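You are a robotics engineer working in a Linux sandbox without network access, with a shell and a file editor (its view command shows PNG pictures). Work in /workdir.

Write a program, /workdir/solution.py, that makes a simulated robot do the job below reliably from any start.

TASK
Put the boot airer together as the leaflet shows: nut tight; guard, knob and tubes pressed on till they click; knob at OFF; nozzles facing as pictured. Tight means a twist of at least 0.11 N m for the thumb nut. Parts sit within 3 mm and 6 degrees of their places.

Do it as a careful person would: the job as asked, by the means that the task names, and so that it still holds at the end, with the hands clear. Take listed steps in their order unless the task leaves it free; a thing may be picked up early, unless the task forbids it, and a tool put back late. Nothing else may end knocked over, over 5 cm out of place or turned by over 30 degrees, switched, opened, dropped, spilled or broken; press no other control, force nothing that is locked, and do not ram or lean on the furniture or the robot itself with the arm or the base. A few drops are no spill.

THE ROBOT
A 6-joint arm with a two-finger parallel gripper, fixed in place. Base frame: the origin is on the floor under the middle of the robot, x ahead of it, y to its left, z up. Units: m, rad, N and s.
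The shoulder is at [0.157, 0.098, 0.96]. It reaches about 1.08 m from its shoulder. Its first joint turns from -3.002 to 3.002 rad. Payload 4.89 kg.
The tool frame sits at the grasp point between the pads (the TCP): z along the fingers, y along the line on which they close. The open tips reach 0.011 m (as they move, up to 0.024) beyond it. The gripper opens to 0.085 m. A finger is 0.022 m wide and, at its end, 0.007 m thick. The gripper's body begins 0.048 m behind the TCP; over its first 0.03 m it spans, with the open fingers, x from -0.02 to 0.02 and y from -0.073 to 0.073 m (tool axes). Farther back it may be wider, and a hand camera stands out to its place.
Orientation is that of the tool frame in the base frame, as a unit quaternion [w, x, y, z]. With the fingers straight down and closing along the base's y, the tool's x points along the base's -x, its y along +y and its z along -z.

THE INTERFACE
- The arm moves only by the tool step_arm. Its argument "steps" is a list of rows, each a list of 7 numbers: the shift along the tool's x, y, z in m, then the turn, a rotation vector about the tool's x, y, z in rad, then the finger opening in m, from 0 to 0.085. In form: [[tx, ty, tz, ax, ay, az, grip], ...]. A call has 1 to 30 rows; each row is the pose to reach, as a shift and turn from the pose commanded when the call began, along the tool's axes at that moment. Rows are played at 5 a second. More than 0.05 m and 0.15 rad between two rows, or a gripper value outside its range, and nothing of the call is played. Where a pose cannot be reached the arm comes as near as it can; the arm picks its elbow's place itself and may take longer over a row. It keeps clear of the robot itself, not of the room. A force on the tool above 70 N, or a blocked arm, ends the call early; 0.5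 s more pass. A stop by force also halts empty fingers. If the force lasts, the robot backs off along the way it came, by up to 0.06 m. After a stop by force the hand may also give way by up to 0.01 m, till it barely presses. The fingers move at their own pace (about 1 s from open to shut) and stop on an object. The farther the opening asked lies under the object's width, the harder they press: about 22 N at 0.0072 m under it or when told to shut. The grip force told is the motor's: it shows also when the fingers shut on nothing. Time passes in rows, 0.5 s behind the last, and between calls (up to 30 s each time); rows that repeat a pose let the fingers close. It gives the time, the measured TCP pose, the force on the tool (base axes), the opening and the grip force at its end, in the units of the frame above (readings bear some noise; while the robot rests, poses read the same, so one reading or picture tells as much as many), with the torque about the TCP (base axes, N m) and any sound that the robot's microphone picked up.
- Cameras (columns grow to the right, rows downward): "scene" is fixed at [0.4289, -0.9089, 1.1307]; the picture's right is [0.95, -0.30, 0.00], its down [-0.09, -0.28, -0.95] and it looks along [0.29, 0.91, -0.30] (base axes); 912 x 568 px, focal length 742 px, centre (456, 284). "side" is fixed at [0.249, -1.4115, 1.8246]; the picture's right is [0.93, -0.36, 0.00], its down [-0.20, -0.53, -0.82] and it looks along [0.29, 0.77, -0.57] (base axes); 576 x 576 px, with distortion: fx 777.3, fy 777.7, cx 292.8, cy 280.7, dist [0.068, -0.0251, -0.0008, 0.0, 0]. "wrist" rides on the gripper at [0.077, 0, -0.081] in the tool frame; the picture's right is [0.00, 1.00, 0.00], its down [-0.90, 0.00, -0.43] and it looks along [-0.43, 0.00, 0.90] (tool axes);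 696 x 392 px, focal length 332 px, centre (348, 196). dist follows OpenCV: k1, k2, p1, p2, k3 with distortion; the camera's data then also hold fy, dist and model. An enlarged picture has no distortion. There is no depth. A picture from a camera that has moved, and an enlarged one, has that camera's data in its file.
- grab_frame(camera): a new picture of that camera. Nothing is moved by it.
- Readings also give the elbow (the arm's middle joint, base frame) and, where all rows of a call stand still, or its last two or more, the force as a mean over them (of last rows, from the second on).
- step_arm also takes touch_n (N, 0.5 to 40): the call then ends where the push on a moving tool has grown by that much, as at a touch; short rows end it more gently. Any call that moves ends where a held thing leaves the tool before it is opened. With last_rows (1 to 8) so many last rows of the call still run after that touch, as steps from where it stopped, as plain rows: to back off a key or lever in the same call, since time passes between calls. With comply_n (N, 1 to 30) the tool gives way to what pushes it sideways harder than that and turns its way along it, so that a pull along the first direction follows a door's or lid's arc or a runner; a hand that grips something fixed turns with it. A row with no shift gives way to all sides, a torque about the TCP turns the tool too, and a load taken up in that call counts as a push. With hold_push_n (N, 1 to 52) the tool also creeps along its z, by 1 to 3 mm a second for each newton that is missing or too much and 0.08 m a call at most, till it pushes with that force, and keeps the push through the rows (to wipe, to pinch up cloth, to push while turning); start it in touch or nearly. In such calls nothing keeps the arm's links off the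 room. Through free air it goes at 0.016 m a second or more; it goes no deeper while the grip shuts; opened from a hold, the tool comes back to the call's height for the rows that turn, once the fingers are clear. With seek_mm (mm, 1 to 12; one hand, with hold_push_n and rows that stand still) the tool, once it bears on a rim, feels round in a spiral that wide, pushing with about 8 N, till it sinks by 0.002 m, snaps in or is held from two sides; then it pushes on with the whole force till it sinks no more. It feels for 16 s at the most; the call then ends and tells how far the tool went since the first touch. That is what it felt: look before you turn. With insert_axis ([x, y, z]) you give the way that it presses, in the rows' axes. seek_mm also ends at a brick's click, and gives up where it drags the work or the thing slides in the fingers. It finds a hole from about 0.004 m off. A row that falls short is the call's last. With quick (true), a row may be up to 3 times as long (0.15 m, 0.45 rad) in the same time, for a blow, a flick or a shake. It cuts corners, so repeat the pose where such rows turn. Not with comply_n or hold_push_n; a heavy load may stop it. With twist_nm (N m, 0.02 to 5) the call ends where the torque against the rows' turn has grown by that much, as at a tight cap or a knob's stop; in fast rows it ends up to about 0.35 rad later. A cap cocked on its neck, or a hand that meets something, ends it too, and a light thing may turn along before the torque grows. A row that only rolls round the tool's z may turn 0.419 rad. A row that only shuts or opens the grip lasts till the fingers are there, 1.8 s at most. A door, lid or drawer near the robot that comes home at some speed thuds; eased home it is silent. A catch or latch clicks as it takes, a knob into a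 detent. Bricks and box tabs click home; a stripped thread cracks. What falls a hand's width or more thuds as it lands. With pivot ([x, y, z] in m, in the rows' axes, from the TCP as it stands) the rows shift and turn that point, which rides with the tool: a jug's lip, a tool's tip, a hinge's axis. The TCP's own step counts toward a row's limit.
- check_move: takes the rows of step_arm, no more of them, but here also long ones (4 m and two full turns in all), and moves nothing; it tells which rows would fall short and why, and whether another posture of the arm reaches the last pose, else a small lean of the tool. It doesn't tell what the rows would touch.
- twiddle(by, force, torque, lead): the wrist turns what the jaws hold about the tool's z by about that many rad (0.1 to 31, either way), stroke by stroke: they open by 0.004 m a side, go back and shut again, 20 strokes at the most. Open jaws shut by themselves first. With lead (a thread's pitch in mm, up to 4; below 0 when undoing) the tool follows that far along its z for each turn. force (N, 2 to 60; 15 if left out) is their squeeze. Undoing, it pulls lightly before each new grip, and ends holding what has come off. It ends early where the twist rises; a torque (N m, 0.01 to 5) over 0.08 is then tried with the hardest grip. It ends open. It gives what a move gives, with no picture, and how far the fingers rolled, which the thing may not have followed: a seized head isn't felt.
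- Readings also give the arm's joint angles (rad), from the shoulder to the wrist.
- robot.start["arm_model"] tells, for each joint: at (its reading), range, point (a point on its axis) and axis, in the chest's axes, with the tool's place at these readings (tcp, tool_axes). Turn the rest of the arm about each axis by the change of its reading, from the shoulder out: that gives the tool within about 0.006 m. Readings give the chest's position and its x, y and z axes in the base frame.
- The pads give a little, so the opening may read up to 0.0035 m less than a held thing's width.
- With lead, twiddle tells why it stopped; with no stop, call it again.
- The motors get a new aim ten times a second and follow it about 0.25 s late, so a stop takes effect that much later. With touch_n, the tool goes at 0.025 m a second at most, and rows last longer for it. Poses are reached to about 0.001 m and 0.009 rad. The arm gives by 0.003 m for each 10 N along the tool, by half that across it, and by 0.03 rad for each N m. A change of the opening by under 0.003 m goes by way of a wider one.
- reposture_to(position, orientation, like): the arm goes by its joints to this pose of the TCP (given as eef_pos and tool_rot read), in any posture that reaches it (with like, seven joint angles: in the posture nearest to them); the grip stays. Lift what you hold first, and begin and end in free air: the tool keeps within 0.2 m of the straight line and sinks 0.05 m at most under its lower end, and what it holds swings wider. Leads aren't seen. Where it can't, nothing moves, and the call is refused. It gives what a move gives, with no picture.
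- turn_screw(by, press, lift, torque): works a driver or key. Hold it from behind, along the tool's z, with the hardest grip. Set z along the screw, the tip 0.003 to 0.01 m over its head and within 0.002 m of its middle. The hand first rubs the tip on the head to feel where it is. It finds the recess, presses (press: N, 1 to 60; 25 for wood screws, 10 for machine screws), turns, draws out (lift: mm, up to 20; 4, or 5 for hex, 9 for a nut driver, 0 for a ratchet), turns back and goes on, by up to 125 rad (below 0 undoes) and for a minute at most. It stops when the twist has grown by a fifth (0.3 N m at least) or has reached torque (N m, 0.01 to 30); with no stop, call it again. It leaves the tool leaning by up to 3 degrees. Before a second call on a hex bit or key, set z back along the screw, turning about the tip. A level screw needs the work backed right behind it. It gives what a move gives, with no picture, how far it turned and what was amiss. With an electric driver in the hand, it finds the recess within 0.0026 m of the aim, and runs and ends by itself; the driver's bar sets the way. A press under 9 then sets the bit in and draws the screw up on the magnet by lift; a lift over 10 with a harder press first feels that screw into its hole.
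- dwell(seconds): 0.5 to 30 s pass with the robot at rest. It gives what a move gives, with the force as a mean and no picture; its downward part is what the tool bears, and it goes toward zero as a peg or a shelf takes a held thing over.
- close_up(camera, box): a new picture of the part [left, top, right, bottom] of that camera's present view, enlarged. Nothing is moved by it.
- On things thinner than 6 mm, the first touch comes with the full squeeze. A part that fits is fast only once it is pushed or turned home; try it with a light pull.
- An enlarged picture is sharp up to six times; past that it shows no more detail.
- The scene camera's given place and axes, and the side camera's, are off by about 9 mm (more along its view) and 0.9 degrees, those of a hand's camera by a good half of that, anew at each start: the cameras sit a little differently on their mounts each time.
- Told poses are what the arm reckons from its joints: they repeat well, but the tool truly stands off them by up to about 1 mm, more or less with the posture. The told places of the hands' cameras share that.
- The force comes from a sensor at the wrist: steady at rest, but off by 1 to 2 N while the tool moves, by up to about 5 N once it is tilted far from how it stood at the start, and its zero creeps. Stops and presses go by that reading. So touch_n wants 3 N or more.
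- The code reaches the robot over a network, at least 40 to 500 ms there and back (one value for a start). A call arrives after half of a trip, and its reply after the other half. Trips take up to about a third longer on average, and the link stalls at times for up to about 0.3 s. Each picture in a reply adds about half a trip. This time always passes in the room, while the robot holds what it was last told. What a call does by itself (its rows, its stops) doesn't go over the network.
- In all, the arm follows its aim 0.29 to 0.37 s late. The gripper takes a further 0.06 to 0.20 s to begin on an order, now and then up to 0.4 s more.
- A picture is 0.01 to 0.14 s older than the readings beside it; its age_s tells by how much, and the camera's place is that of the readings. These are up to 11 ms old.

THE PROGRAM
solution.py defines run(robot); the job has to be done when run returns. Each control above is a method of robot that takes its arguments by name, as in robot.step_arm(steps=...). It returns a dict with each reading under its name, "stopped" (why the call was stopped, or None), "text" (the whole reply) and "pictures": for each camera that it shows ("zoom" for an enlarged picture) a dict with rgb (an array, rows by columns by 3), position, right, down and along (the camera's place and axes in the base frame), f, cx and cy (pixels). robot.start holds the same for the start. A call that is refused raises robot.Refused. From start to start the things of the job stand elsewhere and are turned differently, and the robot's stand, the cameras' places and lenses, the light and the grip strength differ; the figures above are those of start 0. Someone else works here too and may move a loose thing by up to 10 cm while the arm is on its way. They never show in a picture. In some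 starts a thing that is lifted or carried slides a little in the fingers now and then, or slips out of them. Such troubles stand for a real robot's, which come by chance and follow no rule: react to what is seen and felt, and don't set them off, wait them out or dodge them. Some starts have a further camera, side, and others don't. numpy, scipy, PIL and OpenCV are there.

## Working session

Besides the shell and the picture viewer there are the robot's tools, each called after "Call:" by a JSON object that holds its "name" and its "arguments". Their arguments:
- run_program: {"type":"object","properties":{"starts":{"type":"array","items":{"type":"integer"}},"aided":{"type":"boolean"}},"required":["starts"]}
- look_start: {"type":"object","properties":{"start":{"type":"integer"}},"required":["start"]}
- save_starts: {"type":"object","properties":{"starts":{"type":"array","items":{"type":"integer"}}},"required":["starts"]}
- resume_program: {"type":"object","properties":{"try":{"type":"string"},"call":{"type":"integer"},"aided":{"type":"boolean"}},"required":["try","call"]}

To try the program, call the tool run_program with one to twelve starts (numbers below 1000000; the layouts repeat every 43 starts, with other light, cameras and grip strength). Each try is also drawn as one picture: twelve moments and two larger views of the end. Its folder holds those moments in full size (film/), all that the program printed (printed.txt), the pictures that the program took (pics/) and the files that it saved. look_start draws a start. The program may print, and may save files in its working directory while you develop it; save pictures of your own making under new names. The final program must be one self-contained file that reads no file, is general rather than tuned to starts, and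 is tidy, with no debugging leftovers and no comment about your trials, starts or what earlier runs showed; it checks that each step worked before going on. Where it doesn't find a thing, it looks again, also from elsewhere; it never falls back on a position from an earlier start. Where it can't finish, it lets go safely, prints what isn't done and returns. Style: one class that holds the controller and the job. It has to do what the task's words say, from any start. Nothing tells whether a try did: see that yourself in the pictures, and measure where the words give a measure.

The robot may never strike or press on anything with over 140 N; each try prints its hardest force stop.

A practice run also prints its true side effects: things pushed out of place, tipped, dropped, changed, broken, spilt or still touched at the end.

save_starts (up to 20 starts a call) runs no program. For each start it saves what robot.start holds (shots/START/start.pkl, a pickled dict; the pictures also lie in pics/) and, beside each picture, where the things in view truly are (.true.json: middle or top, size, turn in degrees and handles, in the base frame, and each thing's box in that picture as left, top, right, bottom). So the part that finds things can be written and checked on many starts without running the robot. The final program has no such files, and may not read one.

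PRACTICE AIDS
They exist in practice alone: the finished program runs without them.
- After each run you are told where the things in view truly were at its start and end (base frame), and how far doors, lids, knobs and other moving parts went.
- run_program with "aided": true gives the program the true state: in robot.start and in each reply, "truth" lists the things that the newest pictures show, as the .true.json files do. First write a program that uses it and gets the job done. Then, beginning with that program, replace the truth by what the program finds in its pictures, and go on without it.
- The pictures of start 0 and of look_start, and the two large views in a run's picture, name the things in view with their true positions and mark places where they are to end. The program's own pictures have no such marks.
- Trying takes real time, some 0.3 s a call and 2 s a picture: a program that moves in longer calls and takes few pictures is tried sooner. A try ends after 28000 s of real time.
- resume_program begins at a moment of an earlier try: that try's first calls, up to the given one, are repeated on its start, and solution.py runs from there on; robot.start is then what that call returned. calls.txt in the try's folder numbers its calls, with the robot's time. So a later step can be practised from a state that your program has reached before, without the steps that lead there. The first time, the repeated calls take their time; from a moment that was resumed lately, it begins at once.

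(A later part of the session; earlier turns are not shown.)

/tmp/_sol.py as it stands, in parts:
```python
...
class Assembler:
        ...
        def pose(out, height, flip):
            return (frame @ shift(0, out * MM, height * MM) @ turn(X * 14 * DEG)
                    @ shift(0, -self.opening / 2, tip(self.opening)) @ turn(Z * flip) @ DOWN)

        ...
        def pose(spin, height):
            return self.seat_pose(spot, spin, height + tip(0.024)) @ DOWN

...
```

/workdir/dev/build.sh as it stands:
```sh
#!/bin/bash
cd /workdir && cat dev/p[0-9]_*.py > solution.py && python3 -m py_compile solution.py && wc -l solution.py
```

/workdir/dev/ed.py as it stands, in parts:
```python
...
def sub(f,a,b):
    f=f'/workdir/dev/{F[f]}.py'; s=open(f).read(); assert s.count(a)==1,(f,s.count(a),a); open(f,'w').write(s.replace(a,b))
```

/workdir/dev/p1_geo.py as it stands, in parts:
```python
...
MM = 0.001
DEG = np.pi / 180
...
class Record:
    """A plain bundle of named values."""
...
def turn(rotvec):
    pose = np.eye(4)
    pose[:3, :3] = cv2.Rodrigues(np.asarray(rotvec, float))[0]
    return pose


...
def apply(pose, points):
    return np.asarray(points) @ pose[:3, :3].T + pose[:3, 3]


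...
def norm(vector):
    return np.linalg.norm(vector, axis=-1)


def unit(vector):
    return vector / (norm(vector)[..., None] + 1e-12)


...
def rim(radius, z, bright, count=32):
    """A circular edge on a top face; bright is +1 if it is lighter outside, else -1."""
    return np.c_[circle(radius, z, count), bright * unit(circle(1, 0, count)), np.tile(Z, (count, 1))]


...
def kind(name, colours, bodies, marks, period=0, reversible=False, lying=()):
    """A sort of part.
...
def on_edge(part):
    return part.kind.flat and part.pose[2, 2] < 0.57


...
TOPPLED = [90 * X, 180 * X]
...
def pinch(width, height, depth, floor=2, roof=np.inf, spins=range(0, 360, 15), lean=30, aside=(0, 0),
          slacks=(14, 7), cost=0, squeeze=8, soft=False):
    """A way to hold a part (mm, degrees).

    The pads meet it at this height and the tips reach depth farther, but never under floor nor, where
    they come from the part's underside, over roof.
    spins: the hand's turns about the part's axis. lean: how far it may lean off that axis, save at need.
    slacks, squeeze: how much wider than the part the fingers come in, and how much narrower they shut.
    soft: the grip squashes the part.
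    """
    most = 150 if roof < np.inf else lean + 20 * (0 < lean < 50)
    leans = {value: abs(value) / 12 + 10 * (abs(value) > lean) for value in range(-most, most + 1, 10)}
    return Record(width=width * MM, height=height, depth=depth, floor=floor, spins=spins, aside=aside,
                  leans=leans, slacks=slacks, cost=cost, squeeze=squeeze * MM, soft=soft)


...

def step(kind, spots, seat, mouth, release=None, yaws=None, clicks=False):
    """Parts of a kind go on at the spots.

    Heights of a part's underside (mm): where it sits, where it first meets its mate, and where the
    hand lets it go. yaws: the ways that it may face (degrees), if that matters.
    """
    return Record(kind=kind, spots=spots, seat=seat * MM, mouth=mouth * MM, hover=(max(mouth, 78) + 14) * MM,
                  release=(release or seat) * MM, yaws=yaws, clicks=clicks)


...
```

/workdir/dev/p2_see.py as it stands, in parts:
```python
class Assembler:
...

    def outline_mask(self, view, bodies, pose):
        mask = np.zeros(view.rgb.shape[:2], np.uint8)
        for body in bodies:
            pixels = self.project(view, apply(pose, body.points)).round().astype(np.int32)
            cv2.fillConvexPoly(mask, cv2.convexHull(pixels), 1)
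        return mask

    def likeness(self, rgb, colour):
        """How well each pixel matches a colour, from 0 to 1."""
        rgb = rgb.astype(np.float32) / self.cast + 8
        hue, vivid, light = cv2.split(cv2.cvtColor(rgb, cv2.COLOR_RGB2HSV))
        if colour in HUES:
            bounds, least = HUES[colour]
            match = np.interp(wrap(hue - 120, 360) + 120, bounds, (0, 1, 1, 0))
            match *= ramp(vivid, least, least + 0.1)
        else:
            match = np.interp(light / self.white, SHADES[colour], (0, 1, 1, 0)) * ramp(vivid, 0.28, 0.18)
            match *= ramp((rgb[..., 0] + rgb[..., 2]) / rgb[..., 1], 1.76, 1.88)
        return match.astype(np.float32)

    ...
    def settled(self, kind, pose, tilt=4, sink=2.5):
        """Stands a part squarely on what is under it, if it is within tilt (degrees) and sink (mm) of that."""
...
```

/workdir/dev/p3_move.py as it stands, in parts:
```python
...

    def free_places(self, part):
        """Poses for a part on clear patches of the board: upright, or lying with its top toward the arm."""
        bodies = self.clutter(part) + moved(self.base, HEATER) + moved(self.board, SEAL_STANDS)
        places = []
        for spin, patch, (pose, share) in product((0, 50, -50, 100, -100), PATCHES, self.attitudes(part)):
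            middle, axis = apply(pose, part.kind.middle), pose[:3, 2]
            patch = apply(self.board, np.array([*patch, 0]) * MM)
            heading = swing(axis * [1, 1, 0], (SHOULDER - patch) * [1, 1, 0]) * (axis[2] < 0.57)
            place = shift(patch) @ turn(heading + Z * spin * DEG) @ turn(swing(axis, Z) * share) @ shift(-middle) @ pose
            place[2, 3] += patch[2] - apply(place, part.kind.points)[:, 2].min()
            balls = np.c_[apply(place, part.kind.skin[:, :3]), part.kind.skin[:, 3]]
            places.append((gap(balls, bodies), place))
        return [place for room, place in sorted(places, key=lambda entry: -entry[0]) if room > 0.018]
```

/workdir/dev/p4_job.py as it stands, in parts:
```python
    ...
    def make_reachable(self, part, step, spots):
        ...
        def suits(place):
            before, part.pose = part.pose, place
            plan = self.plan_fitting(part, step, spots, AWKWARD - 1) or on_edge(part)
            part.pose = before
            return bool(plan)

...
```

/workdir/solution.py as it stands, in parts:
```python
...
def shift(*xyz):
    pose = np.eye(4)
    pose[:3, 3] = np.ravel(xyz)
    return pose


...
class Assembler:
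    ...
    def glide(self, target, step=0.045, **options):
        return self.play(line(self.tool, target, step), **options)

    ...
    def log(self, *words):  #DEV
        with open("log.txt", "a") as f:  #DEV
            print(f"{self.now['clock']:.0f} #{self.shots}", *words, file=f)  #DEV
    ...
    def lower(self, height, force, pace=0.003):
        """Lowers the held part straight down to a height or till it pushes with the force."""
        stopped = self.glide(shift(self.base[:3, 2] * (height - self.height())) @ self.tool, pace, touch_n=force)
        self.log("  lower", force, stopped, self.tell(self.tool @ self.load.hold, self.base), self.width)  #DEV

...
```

```bash
cd /workdir; sed -n 290,560p dev/p4_job.py
```

```text
                return
            if self.height() < step.mouth - 6 * MM and (not slides or misses > 6):
                self.lower(depth, 12)
                return
            self.glide(over(offset, step.hover))
        raise Setback(f"the {step.kind.name} would not go on")

    def press_home(self):
        """Presses the held part on till it clicks; without a click, a light pull has to show it fast."""
        for force in (10, 18, 26, 35):
            if "snap" in self.sounds:
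                return
            self.lower(self.height() - 0.004 - force * 0.0003, force, 0.002)
        if "snap" not in self.sounds and self.lift():
            raise Setback(f"the {self.load.kind.name} did not click")

    def start_nut(self):
        """Starts the held nut on its thread."""
        axis = self.seat_pose(MOTOR, 0, 0)[:3, 3]
        stroke = [shift(-Z * PITCH * spin / 2 / np.pi) @ about(axis, -Z * spin) @ self.tool
                  for spin in np.arange(1, 20) * 0.135]
        self.play(list(takewhile(lambda pose: posture(pose) is not None, stroke)))

    def tighten(self, nut):
        """Runs the nut down its thread till the twist reaches the torque."""
        height = np.clip((inv(self.base) @ nut.pose)[2, 3], 0.078, 0.086)
        grasp = self.seat_pose(MOTOR, 0, height) @ self.grasp_pose(PINCHES[NUT][0], 0, 0)
        self.opening = 0.036
        self.travel(grasp @ shift(-Z * HOVER))
        self.glide(grasp, 0.02)
        for _ in range(6):
            self.note(self.robot.twiddle(by=31, force=15, torque=TIGHT, lead=PITCH / MM))
            self.log("  twiddled", self.tell(self.tool, self.base), self.now["stopped"], self.now.get("fingers rolled"))  #DEV
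            if tight := "torque asked" in str(self.now["stopped"]):
                break
        self.glide(self.tool @ shift(-Z * HOVER))
        if not tight:
            raise Setback("the thumb nut did not come tight")

    def clings(self, seal):
        """Tells whether a seal that was let go still hangs on the finger that was inside it."""
        start = self.tool @ shift(-Y * 3.5 * MM) @ seal.hold
        view = self.close_look(SEAL, start, 0.012)
        nudges = [(0 * Z, s * 18 * self.tool[:3, n]) for n in (0, 1) for s in (-1, 1)]
        pose, quality = self.refit(seal, start, [view], nudges, (3, 4, 3, 12, 12, 10))
        self.log("  clings", round(quality, 2), self.tell(pose, start)); self.keep("clings", SEAL, start, pose, quality, [view])  #DEV
        return quality > 0.45 and norm(pose[:3, 3] - start[:3, 3]) < 0.012

    def shed(self, seal, spot):
        """Wipes a clinging seal off against a bare spigot, so that it comes to lie on the deck."""
        def cost(pose):
            x, y, _ = np.abs(apply(inv(self.base) @ pose, -Y * 0.022)) / MM
            return (self.crowding([pose, pose @ shift(-Y * 0.012)], self.cargo(self.opening, seal),
                                  self.floors(), self.clutter(seal))
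                    + max(0, x - 70, y - 140) + angle(pose[:3, 1], Y))

        start = min((self.seat_pose(spot, yaw, (DECK + 2) * MM) @ shift(Y * 0.042)
                     @ self.grasp_pose(BY_THE_WALL, 0, 0) for yaw in range(15, 360, 30)), key=cost)
        for stroke in (0.011, 0.013, 0.012):
            self.travel(start @ shift(-Z * HOVER))
            self.glide(start, 0.005, touch_n=5)
            self.glide(self.tool @ shift(-Y * stroke), 0.002, touch_n=12)
            self.glide(self.tool @ shift(-Z * HOVER), 0.02)
            if not self.clings(seal):
                break

    def unhook(self, seal, spot):
        """Frees a seal that rides on its spigot's rim: one finger levels it, the other centres it."""
        high = (inv(self.base) @ seal.pose)[:2, 2] * -np.sign(seal.pose[2, 2])
        frame = self.seat_pose(spot, np.arctan2(-high[0], high[1]) / DEG, 0)
        crest = max(apply(inv(frame) @ seal.pose, SEAL.points), key=lambda point: point[2])[1] / MM
        first = min(crest - 1.5, 11)

        def pose(out, height, flip):
            return (frame @ shift(0, out * MM, height * MM) @ turn(X * 14 * DEG)
                    @ shift(0, -self.opening / 2, tip(self.opening)) @ turn(Z * flip) @ DOWN)

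        self.opening = 0.042
        balls, others = self.cargo(self.opening), self.clutter(seal)
        flips = [flip for flip in (0, np.pi) if self.leeway(pose(first, 85, flip), balls, others) > 0]
        if flips:
            flip = min(flips, key=lambda flip: angle(pose(0, 0, flip)[:3, 1], Y))
            self.travel(pose(first, 104, flip))
            for self.opening, out, height in ((0.042, first + 2, 84.7), (0.036, 15.8, 84.7), (0.036, 15.8, 81)):
                self.glide(pose(out, height, flip), 0.002, touch_n=4)
                self.log("  unhook", self.tell(self.tool, pose(out, height, flip))); self.close_look(SEAL, seal.pose, .02)  #DEV
            self.glide(pose(out, 104, flip))

    def push_down(self, seal, spot):
        """Presses a hanging seal level with its spigot's top, then strokes it down to the deck."""
        def pose(spin, height):
            return self.seat_pose(spot, spin, height + tip(0.024)) @ DOWN

        def cost(spin):
            return (self.crowding([pose(spin, 0.064), pose(spin, 0.1)], self.cargo(0.03), self.floors(),
                                  self.clutter(seal))
                    + 30 * abs(pose(spin, 0)[:3, 0] @ seal.pose[:3, 2]) + abs(spin) / 90)

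        if apply(inv(self.base) @ seal.pose, SEAL.points)[:, 2].max() > 0.082:
            self.unhook(seal, spot)
        spin = min(range(-150, 151, 15), key=cost)
        self.opening = 0.019
        self.travel(pose(spin, 0.1))
        for opening, depth in ((0.019, 0.076), (0.0275, 0.061)):
            self.grip(opening)
            self.glide(pose(spin, depth), 0.003, touch_n=6)
            self.log("  pushed", self.tell(self.tool, pose(spin, 0)))  #DEV
            on_the_rim = self.tool[2, 3] > pose(spin, 0.082)[2, 3]
            self.glide(pose(spin, 0.092))
            if on_the_rim:
                break
        self.glide(pose(spin, 0.12))

    def is_seated(self, part, step, spot):
        """Looks at a part on a spot, in doubt also from the sides; tells whether it sits right."""
        kind, views, enough = part.kind, [], 0.35 if step.clicks or part.kind is NUT else 0.55
        yaw = rotvec(inv(self.base) @ part.pose)[2] / DEG
        yaw = min(step.yaws or [yaw], key=lambda right: abs(wrap(right - yaw, 360)))
        seat = self.seat_pose(spot, yaw, step.seat)
        middle = apply(seat, kind.middle)
        nudges = [((part.pose - seat)[:3, 3] / MM, rotvec(part.pose @ inv(seat)) / DEG)]
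        nudges += [(Z * up, 0 * Z) for up in (6, 12, 18, 24)] + HANGING * (kind is SEAL)
        for side in (0, 1, -1):
            if side:
                self.opening = OPEN
                self.gaze(middle + (-0.09, 0.06 * side, 0.21), middle)
            views.append(self.close_look(kind, seat, 0.016))
            pose, quality = self.refit(part, seat, views, nudges, (1 + 4 * abs(side),) * 2 + (8, 4, 4, 20))
            self.log("  seated", round(quality, 2), self.tell(pose, seat)); self.keep("seated", kind, seat, pose, quality, views)  #DEV
            error = inv(seat) @ pose
            if (quality > enough and norm(error[:2, 3]) < 2.5 * MM and -4 * MM < error[2, 3] < 2.2 * MM
                    and angle(error[:3, 2], Z) < 4.5 * DEG
                    and (not step.yaws or abs(rotvec(error)[2]) < 3.5 * DEG)):
                part.pose = seat
                return True
        if quality < enough:
            raise Setback(f"the {kind.name} is not on its seat")
        part.pose = pose
        return False

    def spot_under(self, part, step):
        """The free spot that a part is on, if any."""
        where = apply(inv(self.base) @ part.pose, part.kind.middle)[:2] / MM
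        return next((spot for spot in self.free_spots(step) if norm(where - spot) < 7), None)

    def confirm(self, part, step):
        """Counts a part on a spot as fitted if it sits right; a seal is helped down if need be."""
        for remedies_left in (3, 2, 1, 0):
            spot = self.spot_under(part, step)
            if spot and self.is_seated(part, step, spot):
                part.seat = spot
                return True
            if not (remedies_left and part.kind is SEAL and self.spot_under(part, step)):
                return False
            self.push_down(part, spot)

    def fit_next(self, step):
        """Fits one more part of a step, the most awkward first, or makes it easier to take."""
        spots = self.free_spots(step)
        parts = [part for part in self.parts if part.kind is step.kind and not part.seat]
        if not parts:
            raise Setback(f"a {step.kind.name} was not found")
        astray = [part for part in parts if (inv(self.base) @ part.pose)[2, 3] > 0.045]
        if astray and not step.clicks and step.kind is not NUT and self.confirm(astray[0], step):
            return
        parts = astray or parts
        plans = [plan for plan in (self.plan_fitting(part, step, spots, AWKWARD) for part in parts) if plan]
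        plan = max(plans, key=lambda plan: plan.cost) if plans else self.plan_fitting(parts[0], step, spots)
        if not plans and not (plan and parts[0].shifted) and self.make_reachable(parts[0], step, spots):
            return
        if plan is None:
            raise Setback(f"the {step.kind.name} cannot be taken")
        part = plan.part
        if not self.pick(plan, lambda: self.plan_fitting(part, step, spots)):
            return
        spot, yaw = part.plan.goal
        if self.lift():
            self.insert(step, spot, yaw)
            if step.clicks:
                self.press_home()
            if part.kind is NUT:
                self.start_nut()
        elif not self.spot_under(part, step):
            raise Setback(f"the {step.kind.name} is stuck")
        elif part.kind is KNOB:
            self.glide(self.seat_pose(spot, yaw, self.height()) @ inv(part.hold), twist_nm=0.1)
        self.let_go()
        if part.kind is NUT:
            self.tighten(part)
        if part.kind is SEAL and self.clings(part):
            self.shed(part, spot)
            raise Setback("the seal ring clung to a finger")
        self.confirm(part, step)

    def recover(self):
        """Frees the hand after a setback: what it holds goes back to where it came from."""
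        if self.load:
            self.grip(self.opening)
        if not self.holding():
            self.load = None
        elif self.height() > 0.09 or self.lift():
            self.set_down(self.load.pose)
        else:
            self.let_go()

    def free_spots(self, step):
        taken = [part.seat for part in self.parts if part.kind is step.kind]
        return [spot for spot in step.spots if spot not in taken]

    def do_step(self, step):
        self.doubt, fresh = 0, True
        for _ in range(3 * len(step.spots) + 8):
            try:
                if not fresh:
                    self.recover()
                    self.find_parts(self.tour(SURVEY))
                if self.doubt > 1 or not self.look_ahead(step):
                    self.fit_next(step)
                fresh = True
            except (Setback, self.robot.Refused) as setback:
                print(f"Trying again: {setback}.")
                self.log("SETBACK", setback)  #DEV
                self.doubt, fresh = self.doubt + 1, False
                if self.now["clock"] > 1700: break  #DEV
            if not self.free_spots(step):
                return
        raise Setback(f"the {step.kind.name} could not be fitted")

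    def withdraw(self):
        """Leaves the hand empty and clear of everything."""
        for _ in range(3):
            try:
                self.recover()
                self.travel(shift(HOME) @ DOWN)
                return
            except (Setback, self.robot.Refused) as setback:
                print(f"While withdrawing: {setback}.")
        if self.load:
            self.lower(BENCH * MM, 4, 0.005)
            self.let_go()

    def work(self):
        try:
            self.get_bearings()
            import os  #DEV
            if os.path.exists("/workdir/dev/hook.py"): exec(open("/workdir/dev/hook.py").read(), globals()); hook(self)  #DEV
            for step in STEPS:
                self.do_step(step)
        except (Setback, self.robot.Refused) as setback:
            print(f"Stopped: {setback}.")
        if self.base is not None:
            self.withdraw()
        missing = [f"{len(self.free_spots(step))} {step.kind.name}" for step in STEPS if self.free_spots(step)]
        print("Not fitted: " + ", ".join(missing) + "." if missing else "The boot airer is assembled.")


def run(robot):
    Assembler(robot).work()
```

```bash
cd /workdir; export OMP_NUM_THREADS=1; cat dev/ed.py; cat dev/t_rest.py; python3 - <<'E'
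exec(open('/workdir/dev/ed.py').read())
sub('g','''    return Record(width=width * MM, height=height, depth=depth, floor=floor, spins=spins, aside=aside,
                  leans=leans, slacks=slacks, cost=cost, squeeze=squeeze * MM, soft=soft)''','''    return Record(width=width * MM, height=height, depth=depth, floor=floor, roof=roof, spins=spins,
                  aside=aside, leans=leans, slacks=slacks, cost=cost, squeeze=squeeze * MM, soft=soft)''')
E
bash dev/build.sh; diff dev/v6/p1_geo.py dev/p1_geo.py | head -150
```

```text
F={'g':'p1_geo','v':'p2_see','m':'p3_move','j':'p4_job'}
def sub(f,a,b):
    f=f'/workdir/dev/{F[f]}.py'; s=open(f).read(); assert s.count(a)==1,(f,s.count(a),a); open(f,'w').write(s.replace(a,b))
"""random rests: t_rest.py 'kind name' n rest..."""
__name__='x'
exec(open('/workdir/dev/t_job.py').read())
W=pickle.load(open('/workdir/dev/worlds.pkl','rb')); os.chdir('/tmp'); rng=np.random.default_rng(1)
kind=KINDS[sys.argv[1]]; st=STEP_OF[kind]
for r in map(int,sys.argv[3:]):
  res=[]
  for i in range(int(sys.argv[2])):
    w=W[rng.choice(list(W))]; a=Assembler(F(0)); out=[]
    def log(*x):
        if x[0] in('SETBACK','plan'):
            t=' '.join(map(str,x[2:] or x[1:]))
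            if t not in out: out.append(t)
    a.clings=lambda p:False; a.log=log; a.keep=lambda *x:None; a.refit=lambda part,start,*x:(start,1.0)
    sd=a.set_down
    def set_down(place):
        p=a.load; sd(place); ax=place[:3,2]; t=angle(ax,Z)
        if p.kind.flat and t>.01:
            place=about(apply(place,p.kind.middle),swing(ax,Z)*(1 if t<1 else (t-np.pi/2)/t))@place; place[2,3]+=a.base[2,3]-apply(place,p.kind.points)[:,2].min()
        p.pose=place
    a.set_down=set_down
    tv=a.travel
    def travel(T):
        if a.route(T) is None:
            balls=a.cargo(max(a.width,a.opening),a.load); B=a.obstacles()
            print('   noroute load',bool(a.load),posture(a.tool),posture(T))
            for level in (.145,.235,.325):
                up,ov=(a.raised(e,balls,level,.015) for e in (a.tool,T))
                print('     ',level,[None if e is None else posture(e).round(2) for e in (up,ov)])
                if up is not None and ov is not None: print('      ',[round(min(a.leeway(p,balls,B) for p in L),3) for L in (line(a.tool,up,.015),sweep(posture(up),posture(ov)),line(ov,T,.015))])
        tv(T)
    a.travel=travel
    a.base=a.board=w['base']; a.leaflet=[solid(p) for p in w['leaflet']]
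    a.parts=[Record(kind=s.kind,pose=a.seat_pose(sp,(s.yaws or [0])[0],s.seat),seat=sp,shifted=False) for s in STEPS[:STEPS.index(st)] for sp in s.spots]
    a.parts+=[Record(kind=KINDS[n],pose=p,seat=None,shifted=False) for n,p in w['parts'] if STEPS.index(STEP_OF[KINDS[n]])>STEPS.index(st)]
    while True:
        x,y=rng.uniform(-.26,.25),rng.uniform(-.53,.5); z=0 if x<.11 and abs(y)<.45 else -.01
        P=a.base@shift(x,y,z+.0002)@turn(Z*rng.uniform(0,7))@kind.rests[r]
        if gap(np.c_[apply(P,kind.skin[:,:3]),kind.skin[:,3]],a.obstacles())>0: break
    p=Record(kind=kind,pose=P,seat=None,shifted=False); a.parts.append(p); a.glide(shift(HOME)@DOWN); t=time.time()
    for n in range(4):
        try: a.fit_next(st)
        except Setback as e: log('SETBACK',e); break
        if p.seat: break
    res.append(f'{n+1 if p.seat else "X"}/{time.time()-t:.0f}s')
    if not p.seat or os.environ.get('V'): print('  ',r,f"r{norm((P[:3,3]-SHOULDER)[:2]):.2f}",desc(a,kind,P),out,flush=True)
  print(kind.name,r,*res,flush=True)
1690 solution.py
192c192,196
<     """A sort of part. period: the turn (degrees) after which it looks the same, 0 if round."""
---
>     """A sort of part.
> 
>     period: the turn (degrees) after which it looks the same, 0 if it is round.
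>     lying: the tilts (degrees) at which it can rest, other than upright.
>     """
195c199
<     rests = [turn(X * tilt * DEG) @ shift(0, 0, -height / 2) for tilt in (0, *lying)]
---
>     rests = [turn(tilt * DEG) @ shift(0, 0, -height / 2) for tilt in (0 * X, *lying)]
205,206c209,210
<                   height=height, middle=Z * height / 2, size=norm(points - Z * height / 2).max(),
<                   period=period * DEG, reversible=reversible, rests=rests)
---
>                   height=height, flat=height < 0.02, middle=Z * height / 2,
>                   size=norm(points - Z * height / 2).max(), period=period * DEG, reversible=reversible, rests=rests)
213a218,221
> def on_edge(part):
>     return part.kind.flat and part.pose[2, 2] < 0.57
> 
> 
216c224
<                 [rim(13.1, length, 1, 48)], reversible=True, lying=[90])
---
>                 [rim(13.1, length, 1, 48)], reversible=True, lying=[90 * X])
218a227
> TOPPLED = [90 * X, 180 * X]
225c234,235
<            [rim(9.7, 18, -1), rim(5.5, 18, 1)], period=45)
---
>            [rim(9.7, 18, -1), rim(5.5, 18, 1)], period=45,
>            lying=[apply(turn(Z * 22.5 * DEG), tilt * X) for tilt in (90, 150, 180)])
227c237
<            [rim(11.8, 11, -1), rim(5.3, 11, 1)], reversible=True, lying=[90])
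---
>            [rim(11.8, 11, -1), rim(5.3, 11, 1)], reversible=True, lying=[90 * X])
229c239
<              [rim(26.9, 50, 1, 48)], lying=[90])
---
>              [rim(26.9, 50, 1, 48)], lying=TOPPLED)
231c241
<               [rim(23, 16.2, -1, 48)])
---
>               [rim(23.2, 16.2, -1, 48)], lying=TOPPLED)
233c243
<             [rim(15, 18, -1), stripe((8.6, 0, 18.4), X, Y, 13.2, 3.3, -1, 9)], period=360)
---
>             [rim(15, 18, -1), stripe((8.6, 0, 18.4), X, Y, 13.2, 3.3, -1, 9)], period=360, lying=TOPPLED)
235c245,246
<             [rim(18.5, 6, -1), rim(14, 6, 1)], reversible=True, lying=[90, 60, -60, 30, -30])
---
>             [rim(18.5, 6, -1), rim(14, 6, 1)], reversible=True,
>             lying=[tilt * X for tilt in (90, 60, -60, 30, -30)])
238c249
<               [rim(26.8, 13, 1), rim(20, 16, -1), rim(17.3, 16, 1)])
---
>               [rim(26.8, 13, 1), rim(20, 16, -1), rim(17.3, 16, 1)], lying=TOPPLED)
243c254
<             period=360, lying=[94, -94])
---
>             period=360, lying=[94 * X, -94 * X, 180 * X, -52 * Y, 93 * Y])
249c260
<               period=180, lying=[99])
---
>               period=180, lying=[99 * X, 75 * Y])
293,294c304,305
< def pinch(width, height, depth, floor=2, spins=range(0, 360, 15), lean=30, aside=(0, 0), slacks=(14, 7),
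<           cost=0, squeeze=8, soft=False):
---
> def pinch(width, height, depth, floor=2, roof=np.inf, spins=range(0, 360, 15), lean=30, aside=(0, 0),
>           slacks=(14, 7), cost=0, squeeze=8, soft=False):
297c308,309
<     The pads meet it at this height and the tips reach depth farther, but never under floor.
---
>     The pads meet it at this height and the tips reach depth farther, but never under floor nor, where
>     they come from the part's underside, over roof.
302c314
<     most = lean + 20 * (0 < lean < 50)
---
>     most = 150 if roof < np.inf else lean + 20 * (0 < lean < 50)
304,305c316,317
<     return Record(width=width * MM, height=height, depth=depth, floor=floor, spins=spins, aside=aside,
<                   leans=leans, slacks=slacks, cost=cost, squeeze=squeeze * MM, soft=soft)
---
>     return Record(width=width * MM, height=height, depth=depth, floor=floor, roof=roof, spins=spins,
>                   aside=aside, leans=leans, slacks=slacks, cost=cost, squeeze=squeeze * MM, soft=soft)
309c321
< BY_THE_FLANGE = pinch(34.5, 16, 6, -20, lean=130, cost=16)
---
> BY_THE_FLANGE = pinch(34.5, 16, 6, -20, lean=150, cost=16)
311,315c323,327
<     FAN: [pinch(19.5, 16, 3.5, 12.5, lean=0), pinch(47, 6, 4.5, 1.5, spins=range(0, 360, 45), cost=6)],
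<     NUT: [pinch(23.5, 7, 5, lean=20)],
<     GUARD: [pinch(59.5, 38, 10, lean=130)],
<     KNOB: [pinch(33.5, 10, 7, spins=np.arange(11.25, 360, 22.5), lean=40)],
<     FILTER: [pinch(52, 12, 3.3, 8.7, lean=20)],
---
>     FAN: [pinch(19.5, 16, 3.5, 12.5, lean=0), pinch(47, 6, 9, 1.5, 14, spins=range(0, 360, 45), cost=6)],
>     NUT: [pinch(23.5, 6, 9, 2, 9, lean=20)],
>     GUARD: [pinch(59.5, 38, 10, 2, 40, lean=130)],
>     KNOB: [pinch(33.5, 9, 9, 3, 16, spins=np.arange(11.25, 360, 22.5), lean=40)],
>     FILTER: [pinch(52, 8, 9, 8.7, lean=20), pinch(52, 8, 9, 2, 14, cost=8)],
320c332
<     COLLAR: [pinch(58, 8, 5.5)],
---
>     COLLAR: [pinch(58, 8, 9, 2.5, 14)],
396a409,411
> # A compact posture, and how far each joint goes toward it on a detour.
> TUCKED = np.array([0, 0.1, 1.7, 0, 0, 0])
> DETOURS = [(0, 0, 0, 0, 0, 0), (0, 0, 0, 0, 0.4, 0), (0, 0.5, 0.5, 0, 0.2, 0), (0, 1, 1, 0.5, 0.4, 0)]
```

```bash
cd /workdir; export OMP_NUM_THREADS=1; time python3 dev/t_rest.py 'thumb nut' 10 1; time V=1 python3 dev/t_rest.py 'timer knob' 5 1 2
```

```text
   1 r0.74 [124.3  24.3   2.2] tilt 90.0 yaw 132.2 ['the thumb nut cannot be taken']
   1 r0.51 [-105.4  -62.9   12.2] tilt 90.0 yaw 53.8 ['0.2 (0, 30.0, 0, 46) aside', 'the thumb nut cannot be taken']
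   1 r0.44 [-117.   -30.3   12.2] tilt 90.0 yaw 33.3 ['0.2 (0, 30.0, 0, 66) aside', 'the thumb nut cannot be taken']
   1 r0.87 [ -25.7 -465.8    2.2] tilt 90.0 yaw -102.8 ['0.0 (0, 0.0, 0, 46) aside', 'the thumb nut cannot be taken']
thumb nut 1 2/4s X/18s X/67s 2/3s X/77s 2/3s 2/5s 2/7s 2/4s X/23s
   1 r0.86 [ 224.7 -381.5    7.2] tilt 90.0 yaw 20.5 ['17.8 (0, 101.25, 70, 48) aside', '1.3 (0, 326.25, 0, 48) ((-46, -52), 0)']
   1 r0.77 [ 142.1 -217.7    7.2] tilt 90.0 yaw -178.1 ['18.2 (0, 101.25, 80, 48) aside', '0.5 (0, 326.25, 0, 48) ((-46, -52), 0)']
   1 r0.57 [ -54.4 -320.4   17.2] tilt 90.0 yaw 105.2 ['18.6 (0, 101.25, 80, 48) aside', '0.9 (0, 33.75, 0, 48) ((-46, -52), 0)']
   1 r1.15 [240.2 460.5   7.2] tilt 90.0 yaw -69.3 ['the timer knob cannot be taken']
   1 r0.59 [-118.8 -364.5   17.2] tilt 90.0 yaw 29.0 ['0.0 (0, 0.0, 0, 46) aside', '17.9 (0, 78.75, 70, 48) aside', '1.0 (0, 33.75, 0, 48) ((-46, -52), 0)']
timer knob 1 2/3s 2/12s 2/6s X/1s 3/15s
Still running in the background as job /tmp/bash_jobs.1000/3bc57e93abaa (pid 11623).
real	3m31.920s
user	3m27.466s
sys	0m0.175s
```

```bash
sleep 60; cat /tmp/bash_jobs.1000/3bc57e93abaa/stdout | tail -8
```

```text
thumb nut 1 2/4s X/18s X/67s 2/3s X/77s 2/3s 2/5s 2/7s 2/4s X/23s
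   1 r0.86 [ 224.7 -381.5    7.2] tilt 90.0 yaw 20.5 ['17.8 (0, 101.25, 70, 48) aside', '1.3 (0, 326.25, 0, 48) ((-46, -52), 0)']
   1 r0.77 [ 142.1 -217.7    7.2] tilt 90.0 yaw -178.1 ['18.2 (0, 101.25, 80, 48) aside', '0.5 (0, 326.25, 0, 48) ((-46, -52), 0)']
   1 r0.57 [ -54.4 -320.4   17.2] tilt 90.0 yaw 105.2 ['18.6 (0, 101.25, 80, 48) aside', '0.9 (0, 33.75, 0, 48) ((-46, -52), 0)']
   1 r1.15 [240.2 460.5   7.2] tilt 90.0 yaw -69.3 ['the timer knob cannot be taken']
   1 r0.59 [-118.8 -364.5   17.2] tilt 90.0 yaw 29.0 ['0.0 (0, 0.0, 0, 46) aside', '17.9 (0, 78.75, 70, 48) aside', '1.0 (0, 33.75, 0, 48) ((-46, -52), 0)']
timer knob 1 2/3s 2/12s 2/6s X/1s 3/15s
   2 r0.70 [   3.2 -410.7    9.2] tilt 180.0 yaw -109.9 ['0.3 (0, 0.0, 0, 32) aside', 'the timer knob cannot be taken']
```

```bash
kill -- -$(cat /tmp/bash_jobs.1000/3bc57e93abaa/pid) 2>/dev/null; cd /workdir; for d in runs/01[3-9]_* runs/02[0127]_*; do [ -f $d/log.txt ] && awk -v d=$d '/ plan /{p=$4" "$5} /left the tool/{print d, $1, p, prev} {prev=$3" "$4}' $d/log.txt; done; ls -d runs/013_* runs/02[0127]_* | wc -l
```

```text
runs/013_start0 108 thumb nut grip [0.6
runs/013_start0 803 boot nozzle SETBACK the
runs/013_start14 786 seal ring hold 0.73
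runs/013_start14 888 seal ring grip [-0.2
runs/013_start14 888 seal ring stopped in
runs/013_start14 1598 seal ring hold 0.75
runs/013_start6 511 seal ring hold 0.75
runs/013_start8 520 seal ring grip [0.4
runs/013_start8 520 seal ring stopped in
runs/015_start14 111 seal ring touched [0.1
runs/015_start14 129 seal ring grip [-0.3
runs/015_start14 148 seal ring grip [-0.0
runs/015_start2 117 seal ring grip [-0.4
runs/017_start1 90 seal ring grip [0.2
runs/017_start1 90 seal ring stopped in
runs/017_start1 109 seal ring grip [-0.0
runs/017_start1 109 seal ring stopped in
runs/017_start5 97 seal ring grip [0.8
runs/017_start5 97 seal ring stopped in
runs/017_start5 134 seal ring grip [0.4
runs/018_start11 540 seal ring inspect 0.95
runs/018_start11 711 seal ring inspect 0.95
runs/018_start11 914 seal ring grip [-0.2
runs/018_start11 1253 seal ring grip [0.0
runs/018_start17 242 seal ring grip [-0.2
runs/018_start17 433 seal ring inspect 0.9
runs/018_start17 582 seal ring stopped in
runs/018_start2 378 seal ring inspect 0.99
runs/018_start2 603 seal ring grip [-0.7
runs/018_start2 822 seal ring grip [-0.1
runs/018_start4 718 seal ring inspect 0.82
runs/018_start8 129 seal ring grip [0.2
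runs/018_start8 129 seal ring stopped in
runs/020_start45 653 long tube grip [-0.1
runs/020_start47 530 short tube grip [-0.4
runs/020_start47 530 short tube stopped in
runs/020_start57 372 seal ring inspect 0.94
runs/020_start57 523 seal ring grip [-0.1
runs/020_start57 604 seal ring grip [0.3
runs/020_start57 681 seal ring grip [0.3
runs/021_start48 628 long tube grip [0.1
runs/021_start48 628 long tube stopped in
runs/022_start22 1575 seal ring inspect 1.0
runs/022_start49 475 seal ring grip [-0.4
runs/022_start49 475 seal ring stopped in
runs/022_start49 610 seal ring grip [-0.2
runs/022_start49 610 seal ring stopped in
runs/022_start49 726 seal ring hold 0.15
runs/027_start69 888 mitten nozzle grip [0.6
runs/027_start69 888 mitten nozzle stopped in
runs/027_start86 980 boot nozzle grip [0.4
runs/027_start86 980 boot nozzle stopped in
60
```

```bash
cd /workdir; export OMP_NUM_THREADS=1; diff dev/v6/p3_move.py dev/p3_move.py; diff dev/v6/p4_job.py dev/p4_job.py; diff dev/v6/p2_see.py dev/p2_see.py
```

```text
76c76
<         for cant, room, level in product((1, 0.6), (0.015, 0.06), np.arange(0.145, 0.36, 0.03)):
---
>         for detour, room, level in product(DETOURS, (0.015, 0.06), np.arange(0.145, 0.36, 0.03)):
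81c81
<             stops[1:1] = [angles * [1, 1, 1, 1, cant, 1] for angles in stops if cant < 1]
---
>             stops[1:1] = [angles + (TUCKED - angles) * detour for angles in stops if any(detour)]
135,136c135,136
<         lowest = style.height - style.depth * np.cos(lean * DEG) - 11 * abs(np.sin(lean * DEG))
<         height = style.height + max(0, style.floor - lowest)
---
>         reach = style.depth * abs(np.cos(lean * DEG)) + 11 * abs(np.sin(lean * DEG))
>         height = max(style.height, style.floor + reach) if abs(lean) <= 90 else min(style.height, style.roof - reach)
150c150
<             if frame[2, 2] > -0.4:
---
>             if frame[2, 2] > -0.4 or not kind.reversible:
234a235,247
>     @staticmethod
>     def attitudes(part):
>         """How a part may be set down: poses, each with the share of its tilt that is taken out.
> 
>         One that is upside down goes on its side first; a flat one falls upright from a small tilt.
>         """
>         kind, upright = part.kind, part.pose[2, 2]
>         if upright < -0.4:
>             sides = kind.rests[1:3] if kind is BOOT else [turn(X * np.pi / 2) @ turn(Z * (n + 0.25) * np.pi / 2)
>                                                           for n in range(4)]
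>             return list(product(sides, (0.12, 0) if kind.flat else [0]))
>         return list(product([part.pose], [1] if upright > 0.57 else (1, 0.7) if kind.flat else [0]))
> 
237,238d249
<         middle, axis = apply(part.pose, part.kind.middle), part.pose[:3, 2]
<         level = turn(swing(axis, Z) * (angle(axis, Z) < 55 * DEG or part.kind.height < 0.02))
241c252,253
<         for spin, patch in product((0, 50, -50, 100, -100), PATCHES):
---
>         for spin, patch, (pose, share) in product((0, 50, -50, 100, -100), PATCHES, self.attitudes(part)):
>             middle, axis = apply(pose, part.kind.middle), pose[:3, 2]
244c256
<             place = shift(patch) @ turn(heading + Z * spin * DEG) @ level @ shift(-middle) @ part.pose
---
>             place = shift(patch) @ turn(heading + Z * spin * DEG) @ turn(swing(axis, Z) * share) @ shift(-middle) @ pose
210c210
<                     part.shifted = True
---
>                     part.shifted = not on_edge(part)
218c218
<             plan = self.plan_fitting(part, step, spots, AWKWARD - 1)
---
>             plan = self.plan_fitting(part, step, spots, AWKWARD - 1) or on_edge(part)
220c220
<             return plan is not None
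---
>             return bool(plan)
323c323
<         for view in views:
---
>         for view in (view for view in views if unit(view.pose[:3, 3] - pose[:3, 3]) @ pose[:3, 2] > 0.25):
338c338,342
<         pose, quality = self.fit(kind, guess, views, hiders, 8, (20, 20, 1, 1.5, 1.5, 30))
---
> 
>         def slide(start):
>             return self.fit(kind, start, views, hiders, 8, (20, 20, 1, 1.5, 1.5, 30))
> 
>         pose, quality = slide(guess)
340a345,347
>         elif kind.period > 3 and 0.25 < quality < 0.7:
>             turned = [slide(nudged(kind, pose, 0 * Z, Z * yaw)) for yaw in (-18, 18)]
>             pose, quality = max([(pose, quality)] + turned, key=lambda entry: entry[1])
385c392
<                     elif quality > (0.33 if self.doubt > 1 else 0.42):
---
>                     elif quality > max(0.42 - 0.05 * self.doubt, 0.27):
```

```bash
cd /workdir; export OMP_NUM_THREADS=1; mkdir -p dev/v6b; cp dev/p[1-4]_*.py dev/v6b/; python3 - <<'E'
exec(open('/workdir/dev/ed.py').read())
sub('g','''height=height, flat=height < 0.02, middle=Z * height / 2,
                  size=norm(points - Z * height / 2).max(), period=period * DEG, reversible=reversible, rests=rests)''','''height=height, middle=Z * height / 2, size=norm(points - Z * height / 2).max(),
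                  period=period * DEG, reversible=reversible, rests=rests)''')
sub('g','''def on_edge(part):
    return part.kind.flat and part.pose[2, 2] < 0.57


''','')
sub('g','TOPPLED = [90 * X, 180 * X]\n','')
sub('g',''', period=45,
           lying=[apply(turn(Z * 22.5 * DEG), tilt * X) for tilt in (90, 150, 180)])''',', period=45)')
sub('g','[rim(26.9, 50, 1, 48)], lying=TOPPLED)','[rim(26.9, 50, 1, 48)], lying=[90 * X])')
sub('g','[rim(23.2, 16.2, -1, 48)], lying=TOPPLED)','[rim(23.2, 16.2, -1, 48)])')
sub('g','period=360, lying=TOPPLED)','period=360)')
sub('g','rim(17.3, 16, 1)], lying=TOPPLED)','rim(17.3, 16, 1)])')
s=open('dev/p1_geo.py').read(); o=open('dev/v6/p1_geo.py').read()
a,b='def pinch(','def step('
s=s[:s.index(a)]+o[o.index(a):o.index(b)]+s[s.index(b):]
open('dev/p1_geo.py','w').write(s)
sub('g','-20, lean=130, cost=16','-20, lean=150, cost=16')
sub('g','NUT: [pinch(23.5, 7, 5, lean=20)],','NUT: [pinch(23.5, 7, 5, lean=20), pinch(23.5, 7, 7, lean=100, cost=14)],')
sub('m','''        reach = style.depth * abs(np.cos(lean * DEG)) + 11 * abs(np.sin(lean * DEG))
        height = max(style.height, style.floor + reach) if abs(lean) <= 90 else min(style.height, style.roof - reach)
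''','''        height = max(style.height, style.floor + style.depth * np.cos(lean * DEG) + 11 * abs(np.sin(lean * DEG)))
''')
s=open('dev/p3_move.py').read()
a,b='''        """How a part may be set down: poses''','''    def free_places'''
s=s[:s.index(a)]+'''        """How a part may be set down: poses, each with the share of its tilt that is taken out.

        One that is upside down goes on its side first; a flat one falls upright from a slant.
        """
        upright = part.pose[2, 2]
        if upright < -0.4:
            return [(side, 0) for side in part.kind.rests[1:3]]
        shares = [1] if upright > 0.57 else [1, 0.55] if part.kind.height < 0.02 else [0]
        return [(part.pose, share) for share in shares]

'''+s[s.index(b):]
open('dev/p3_move.py','w').write(s)
sub('j','part.shifted = not on_edge(part)','part.shifted = True')
sub('j',' or on_edge(part)','')
sub('j','return bool(plan)','return plan is not None')
sub('v','for view in (view for view in views if unit(view.pose[:3, 3] - pose[:3, 3]) @ pose[:3, 2] > 0.25):','for view in views:')
E
bash dev/build.sh; time timeout 400 python3 dev/t_rest.py 'thumb nut' 8 1
```

```text
1681 solution.pyTraceback (most recent call last):
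  File "/workdir/dev/t_rest.py", line 42, in <module>
    try: a.fit_next(st)
         ~~~~~~~~~~^^^^
  File "/tmp/_sol.py", line 1592, in fit_next
    if not plans and not (plan and parts[0].shifted) and self.make_reachable(parts[0], step, spots):
                                                         ~~~~~~~~~~~~~~~~~~~^^^^^^^^^^^^^^^^^^^^^^^
  File "/tmp/_sol.py", line 1356, in make_reachable
    if self.move_aside(part, suits):
       ~~~~~~~~~~~~~~~^^^^^^^^^^^^^
  File "/tmp/_sol.py", line 1343, in move_aside
    self.set_down(part.plan.goal)
    ~~~~~~~~~~~~~^^^^^^^^^^^^^^^^
  File "/workdir/dev/t_rest.py", line 18, in set_down
    if p.kind.flat and t>.01:
       ^^^^^^^^^^^
AttributeError: 'Record' object has no attribute 'flat'

real	0m4.517s
user	0m4.087s
sys	0m0.128s
```

```bash
cd /workdir; export OMP_NUM_THREADS=1; sed -i 's/p.kind.flat/p.kind.height<.02/' dev/t_rest.py; python3 - <<'E'
exec(open('/workdir/dev/ed.py').read())
sub('j','before, part.pose = part.pose, place\n','before, part.pose = part.pose, self.settled(part.kind, place, 45, 10)\n')
E
bash dev/build.sh; time timeout 300 python3 dev/t_rest.py 'thumb nut' 8 1;  time timeout 250 python3 dev/t_rest.py 'boot nozzle' 6 1 3
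```

```text
1681 solution.py
   1 r0.74 [124.3  24.3   2.2] tilt 90.0 yaw 132.2 ['the thumb nut cannot be taken']
   1 r0.51 [-105.4  -62.9   12.2] tilt 90.0 yaw 53.8 ['0.2 (0, 30.0, 0, 46) aside', 'the thumb nut cannot be taken']
thumb nut 1 2/3s X/12s X/50s 2/4s 2/57s 2/2s 2/2s 2/3s
   1 r1.10 [240.2 460.5   7.2] tilt 94.0 yaw -69.3 ['the boot nozzle cannot be taken']
boot nozzle 1 2/3s 2/2s X/1s 1/1s 1/1s 1/1s
   3 r0.94 [208.7 321.6  19.2] tilt 180.0 yaw -4.8 ['the boot nozzle cannot be taken']
boot nozzle 3 2/19s 2/28s 2/24s X/45s 2/28s 2/13s
real	2m14.678s
user	2m12.646s
sys	0m0.133s

real	2m46.171s
user	2m43.689s
sys	0m0.152s
```

```bash
cd /workdir; export OMP_NUM_THREADS=1; cat > dev/build.sh <<'E'
#!/bin/bash
# build.sh [final]
cd /workdir
if [ "$1" = final ]; then cat dev/p[0-9]_*.py | grep -v '#DEV$' > solution.py; else cat dev/p[0-9]_*.py > solution.py; fi
python3 -m py_compile solution.py && wc -l solution.py
E
python3 - <<'E'
exec(open('/workdir/dev/ed.py').read())
s=open('dev/p2_see.py').read()
s=s[:s.index('    def outline_mask')]+s[s.index('    def likeness'):]
open('dev/p2_see.py','w').write(s)
sub('j','stopped = self.glide(shift(self.base[:3, 2]','self.glide(shift(self.base[:3, 2]')
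sub('j','self.log("  lower", force, stopped,','self.log("  lower", force, bool(self.now["stopped"]),')
E
bash dev/build.sh final; awk 'length>110{print length": "FNR": "$0}' solution.py; python3 -m pyflakes solution.py; python3 -m pycodestyle --max-line-length=120 solution.py | head
```

```text
1639 solution.py
115: 322:            *(pinch(39, 3, depth, -20, lean=90, cost=3 - depth, squeeze=13, soft=True) for depth in (3, 1.7, 0.5))],
119: 850:                 and all(norm(apply(part.pose, part.kind.middle) - apply(pose, kind.middle)) > 0.012 for part in loose))
111: 861:         """Stands a part squarely on what is under it, if it is within tilt (degrees) and sink (mm) of that."""
113: 1000:         height = max(style.height, style.floor + style.depth * np.cos(lean * DEG) + 11 * abs(np.sin(lean * DEG)))
113: 1052:                 cost += 25 * ramp(self.leeway(frame @ grasp, self.cargo(style.width), own), -2.5 * MM, -5.5 * MM)
111: 1073:             return (self.crowding([down, above, down @ shift(-Z * HOVER)], self.cargo(opening), floors, others)
120: 1118:             place = shift(patch) @ turn(heading + Z * spin * DEG) @ turn(swing(axis, Z) * share) @ shift(-middle) @ pose
116: 1226:             stop = next((far for far in lookouts if self.is_clear(line(near, far, 0.02)) and self.route(far)), near)
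115: 1381:             if any(self.leeway(over(offset, height), self.cargo(self.width), self.obstacles(), spare=0.2) < -3 * MM
112: 1472:             for self.opening, out, height in ((0.042, first + 2, 84.7), (0.036, 15.8, 84.7), (0.036, 15.8, 81)):
111: 1634:         missing = [f"{len(self.free_spots(step))} {step.kind.name}" for step in STEPS if self.free_spots(step)]
python3.13: No module named pyflakes
python3.13: No module named pycodestyle
```

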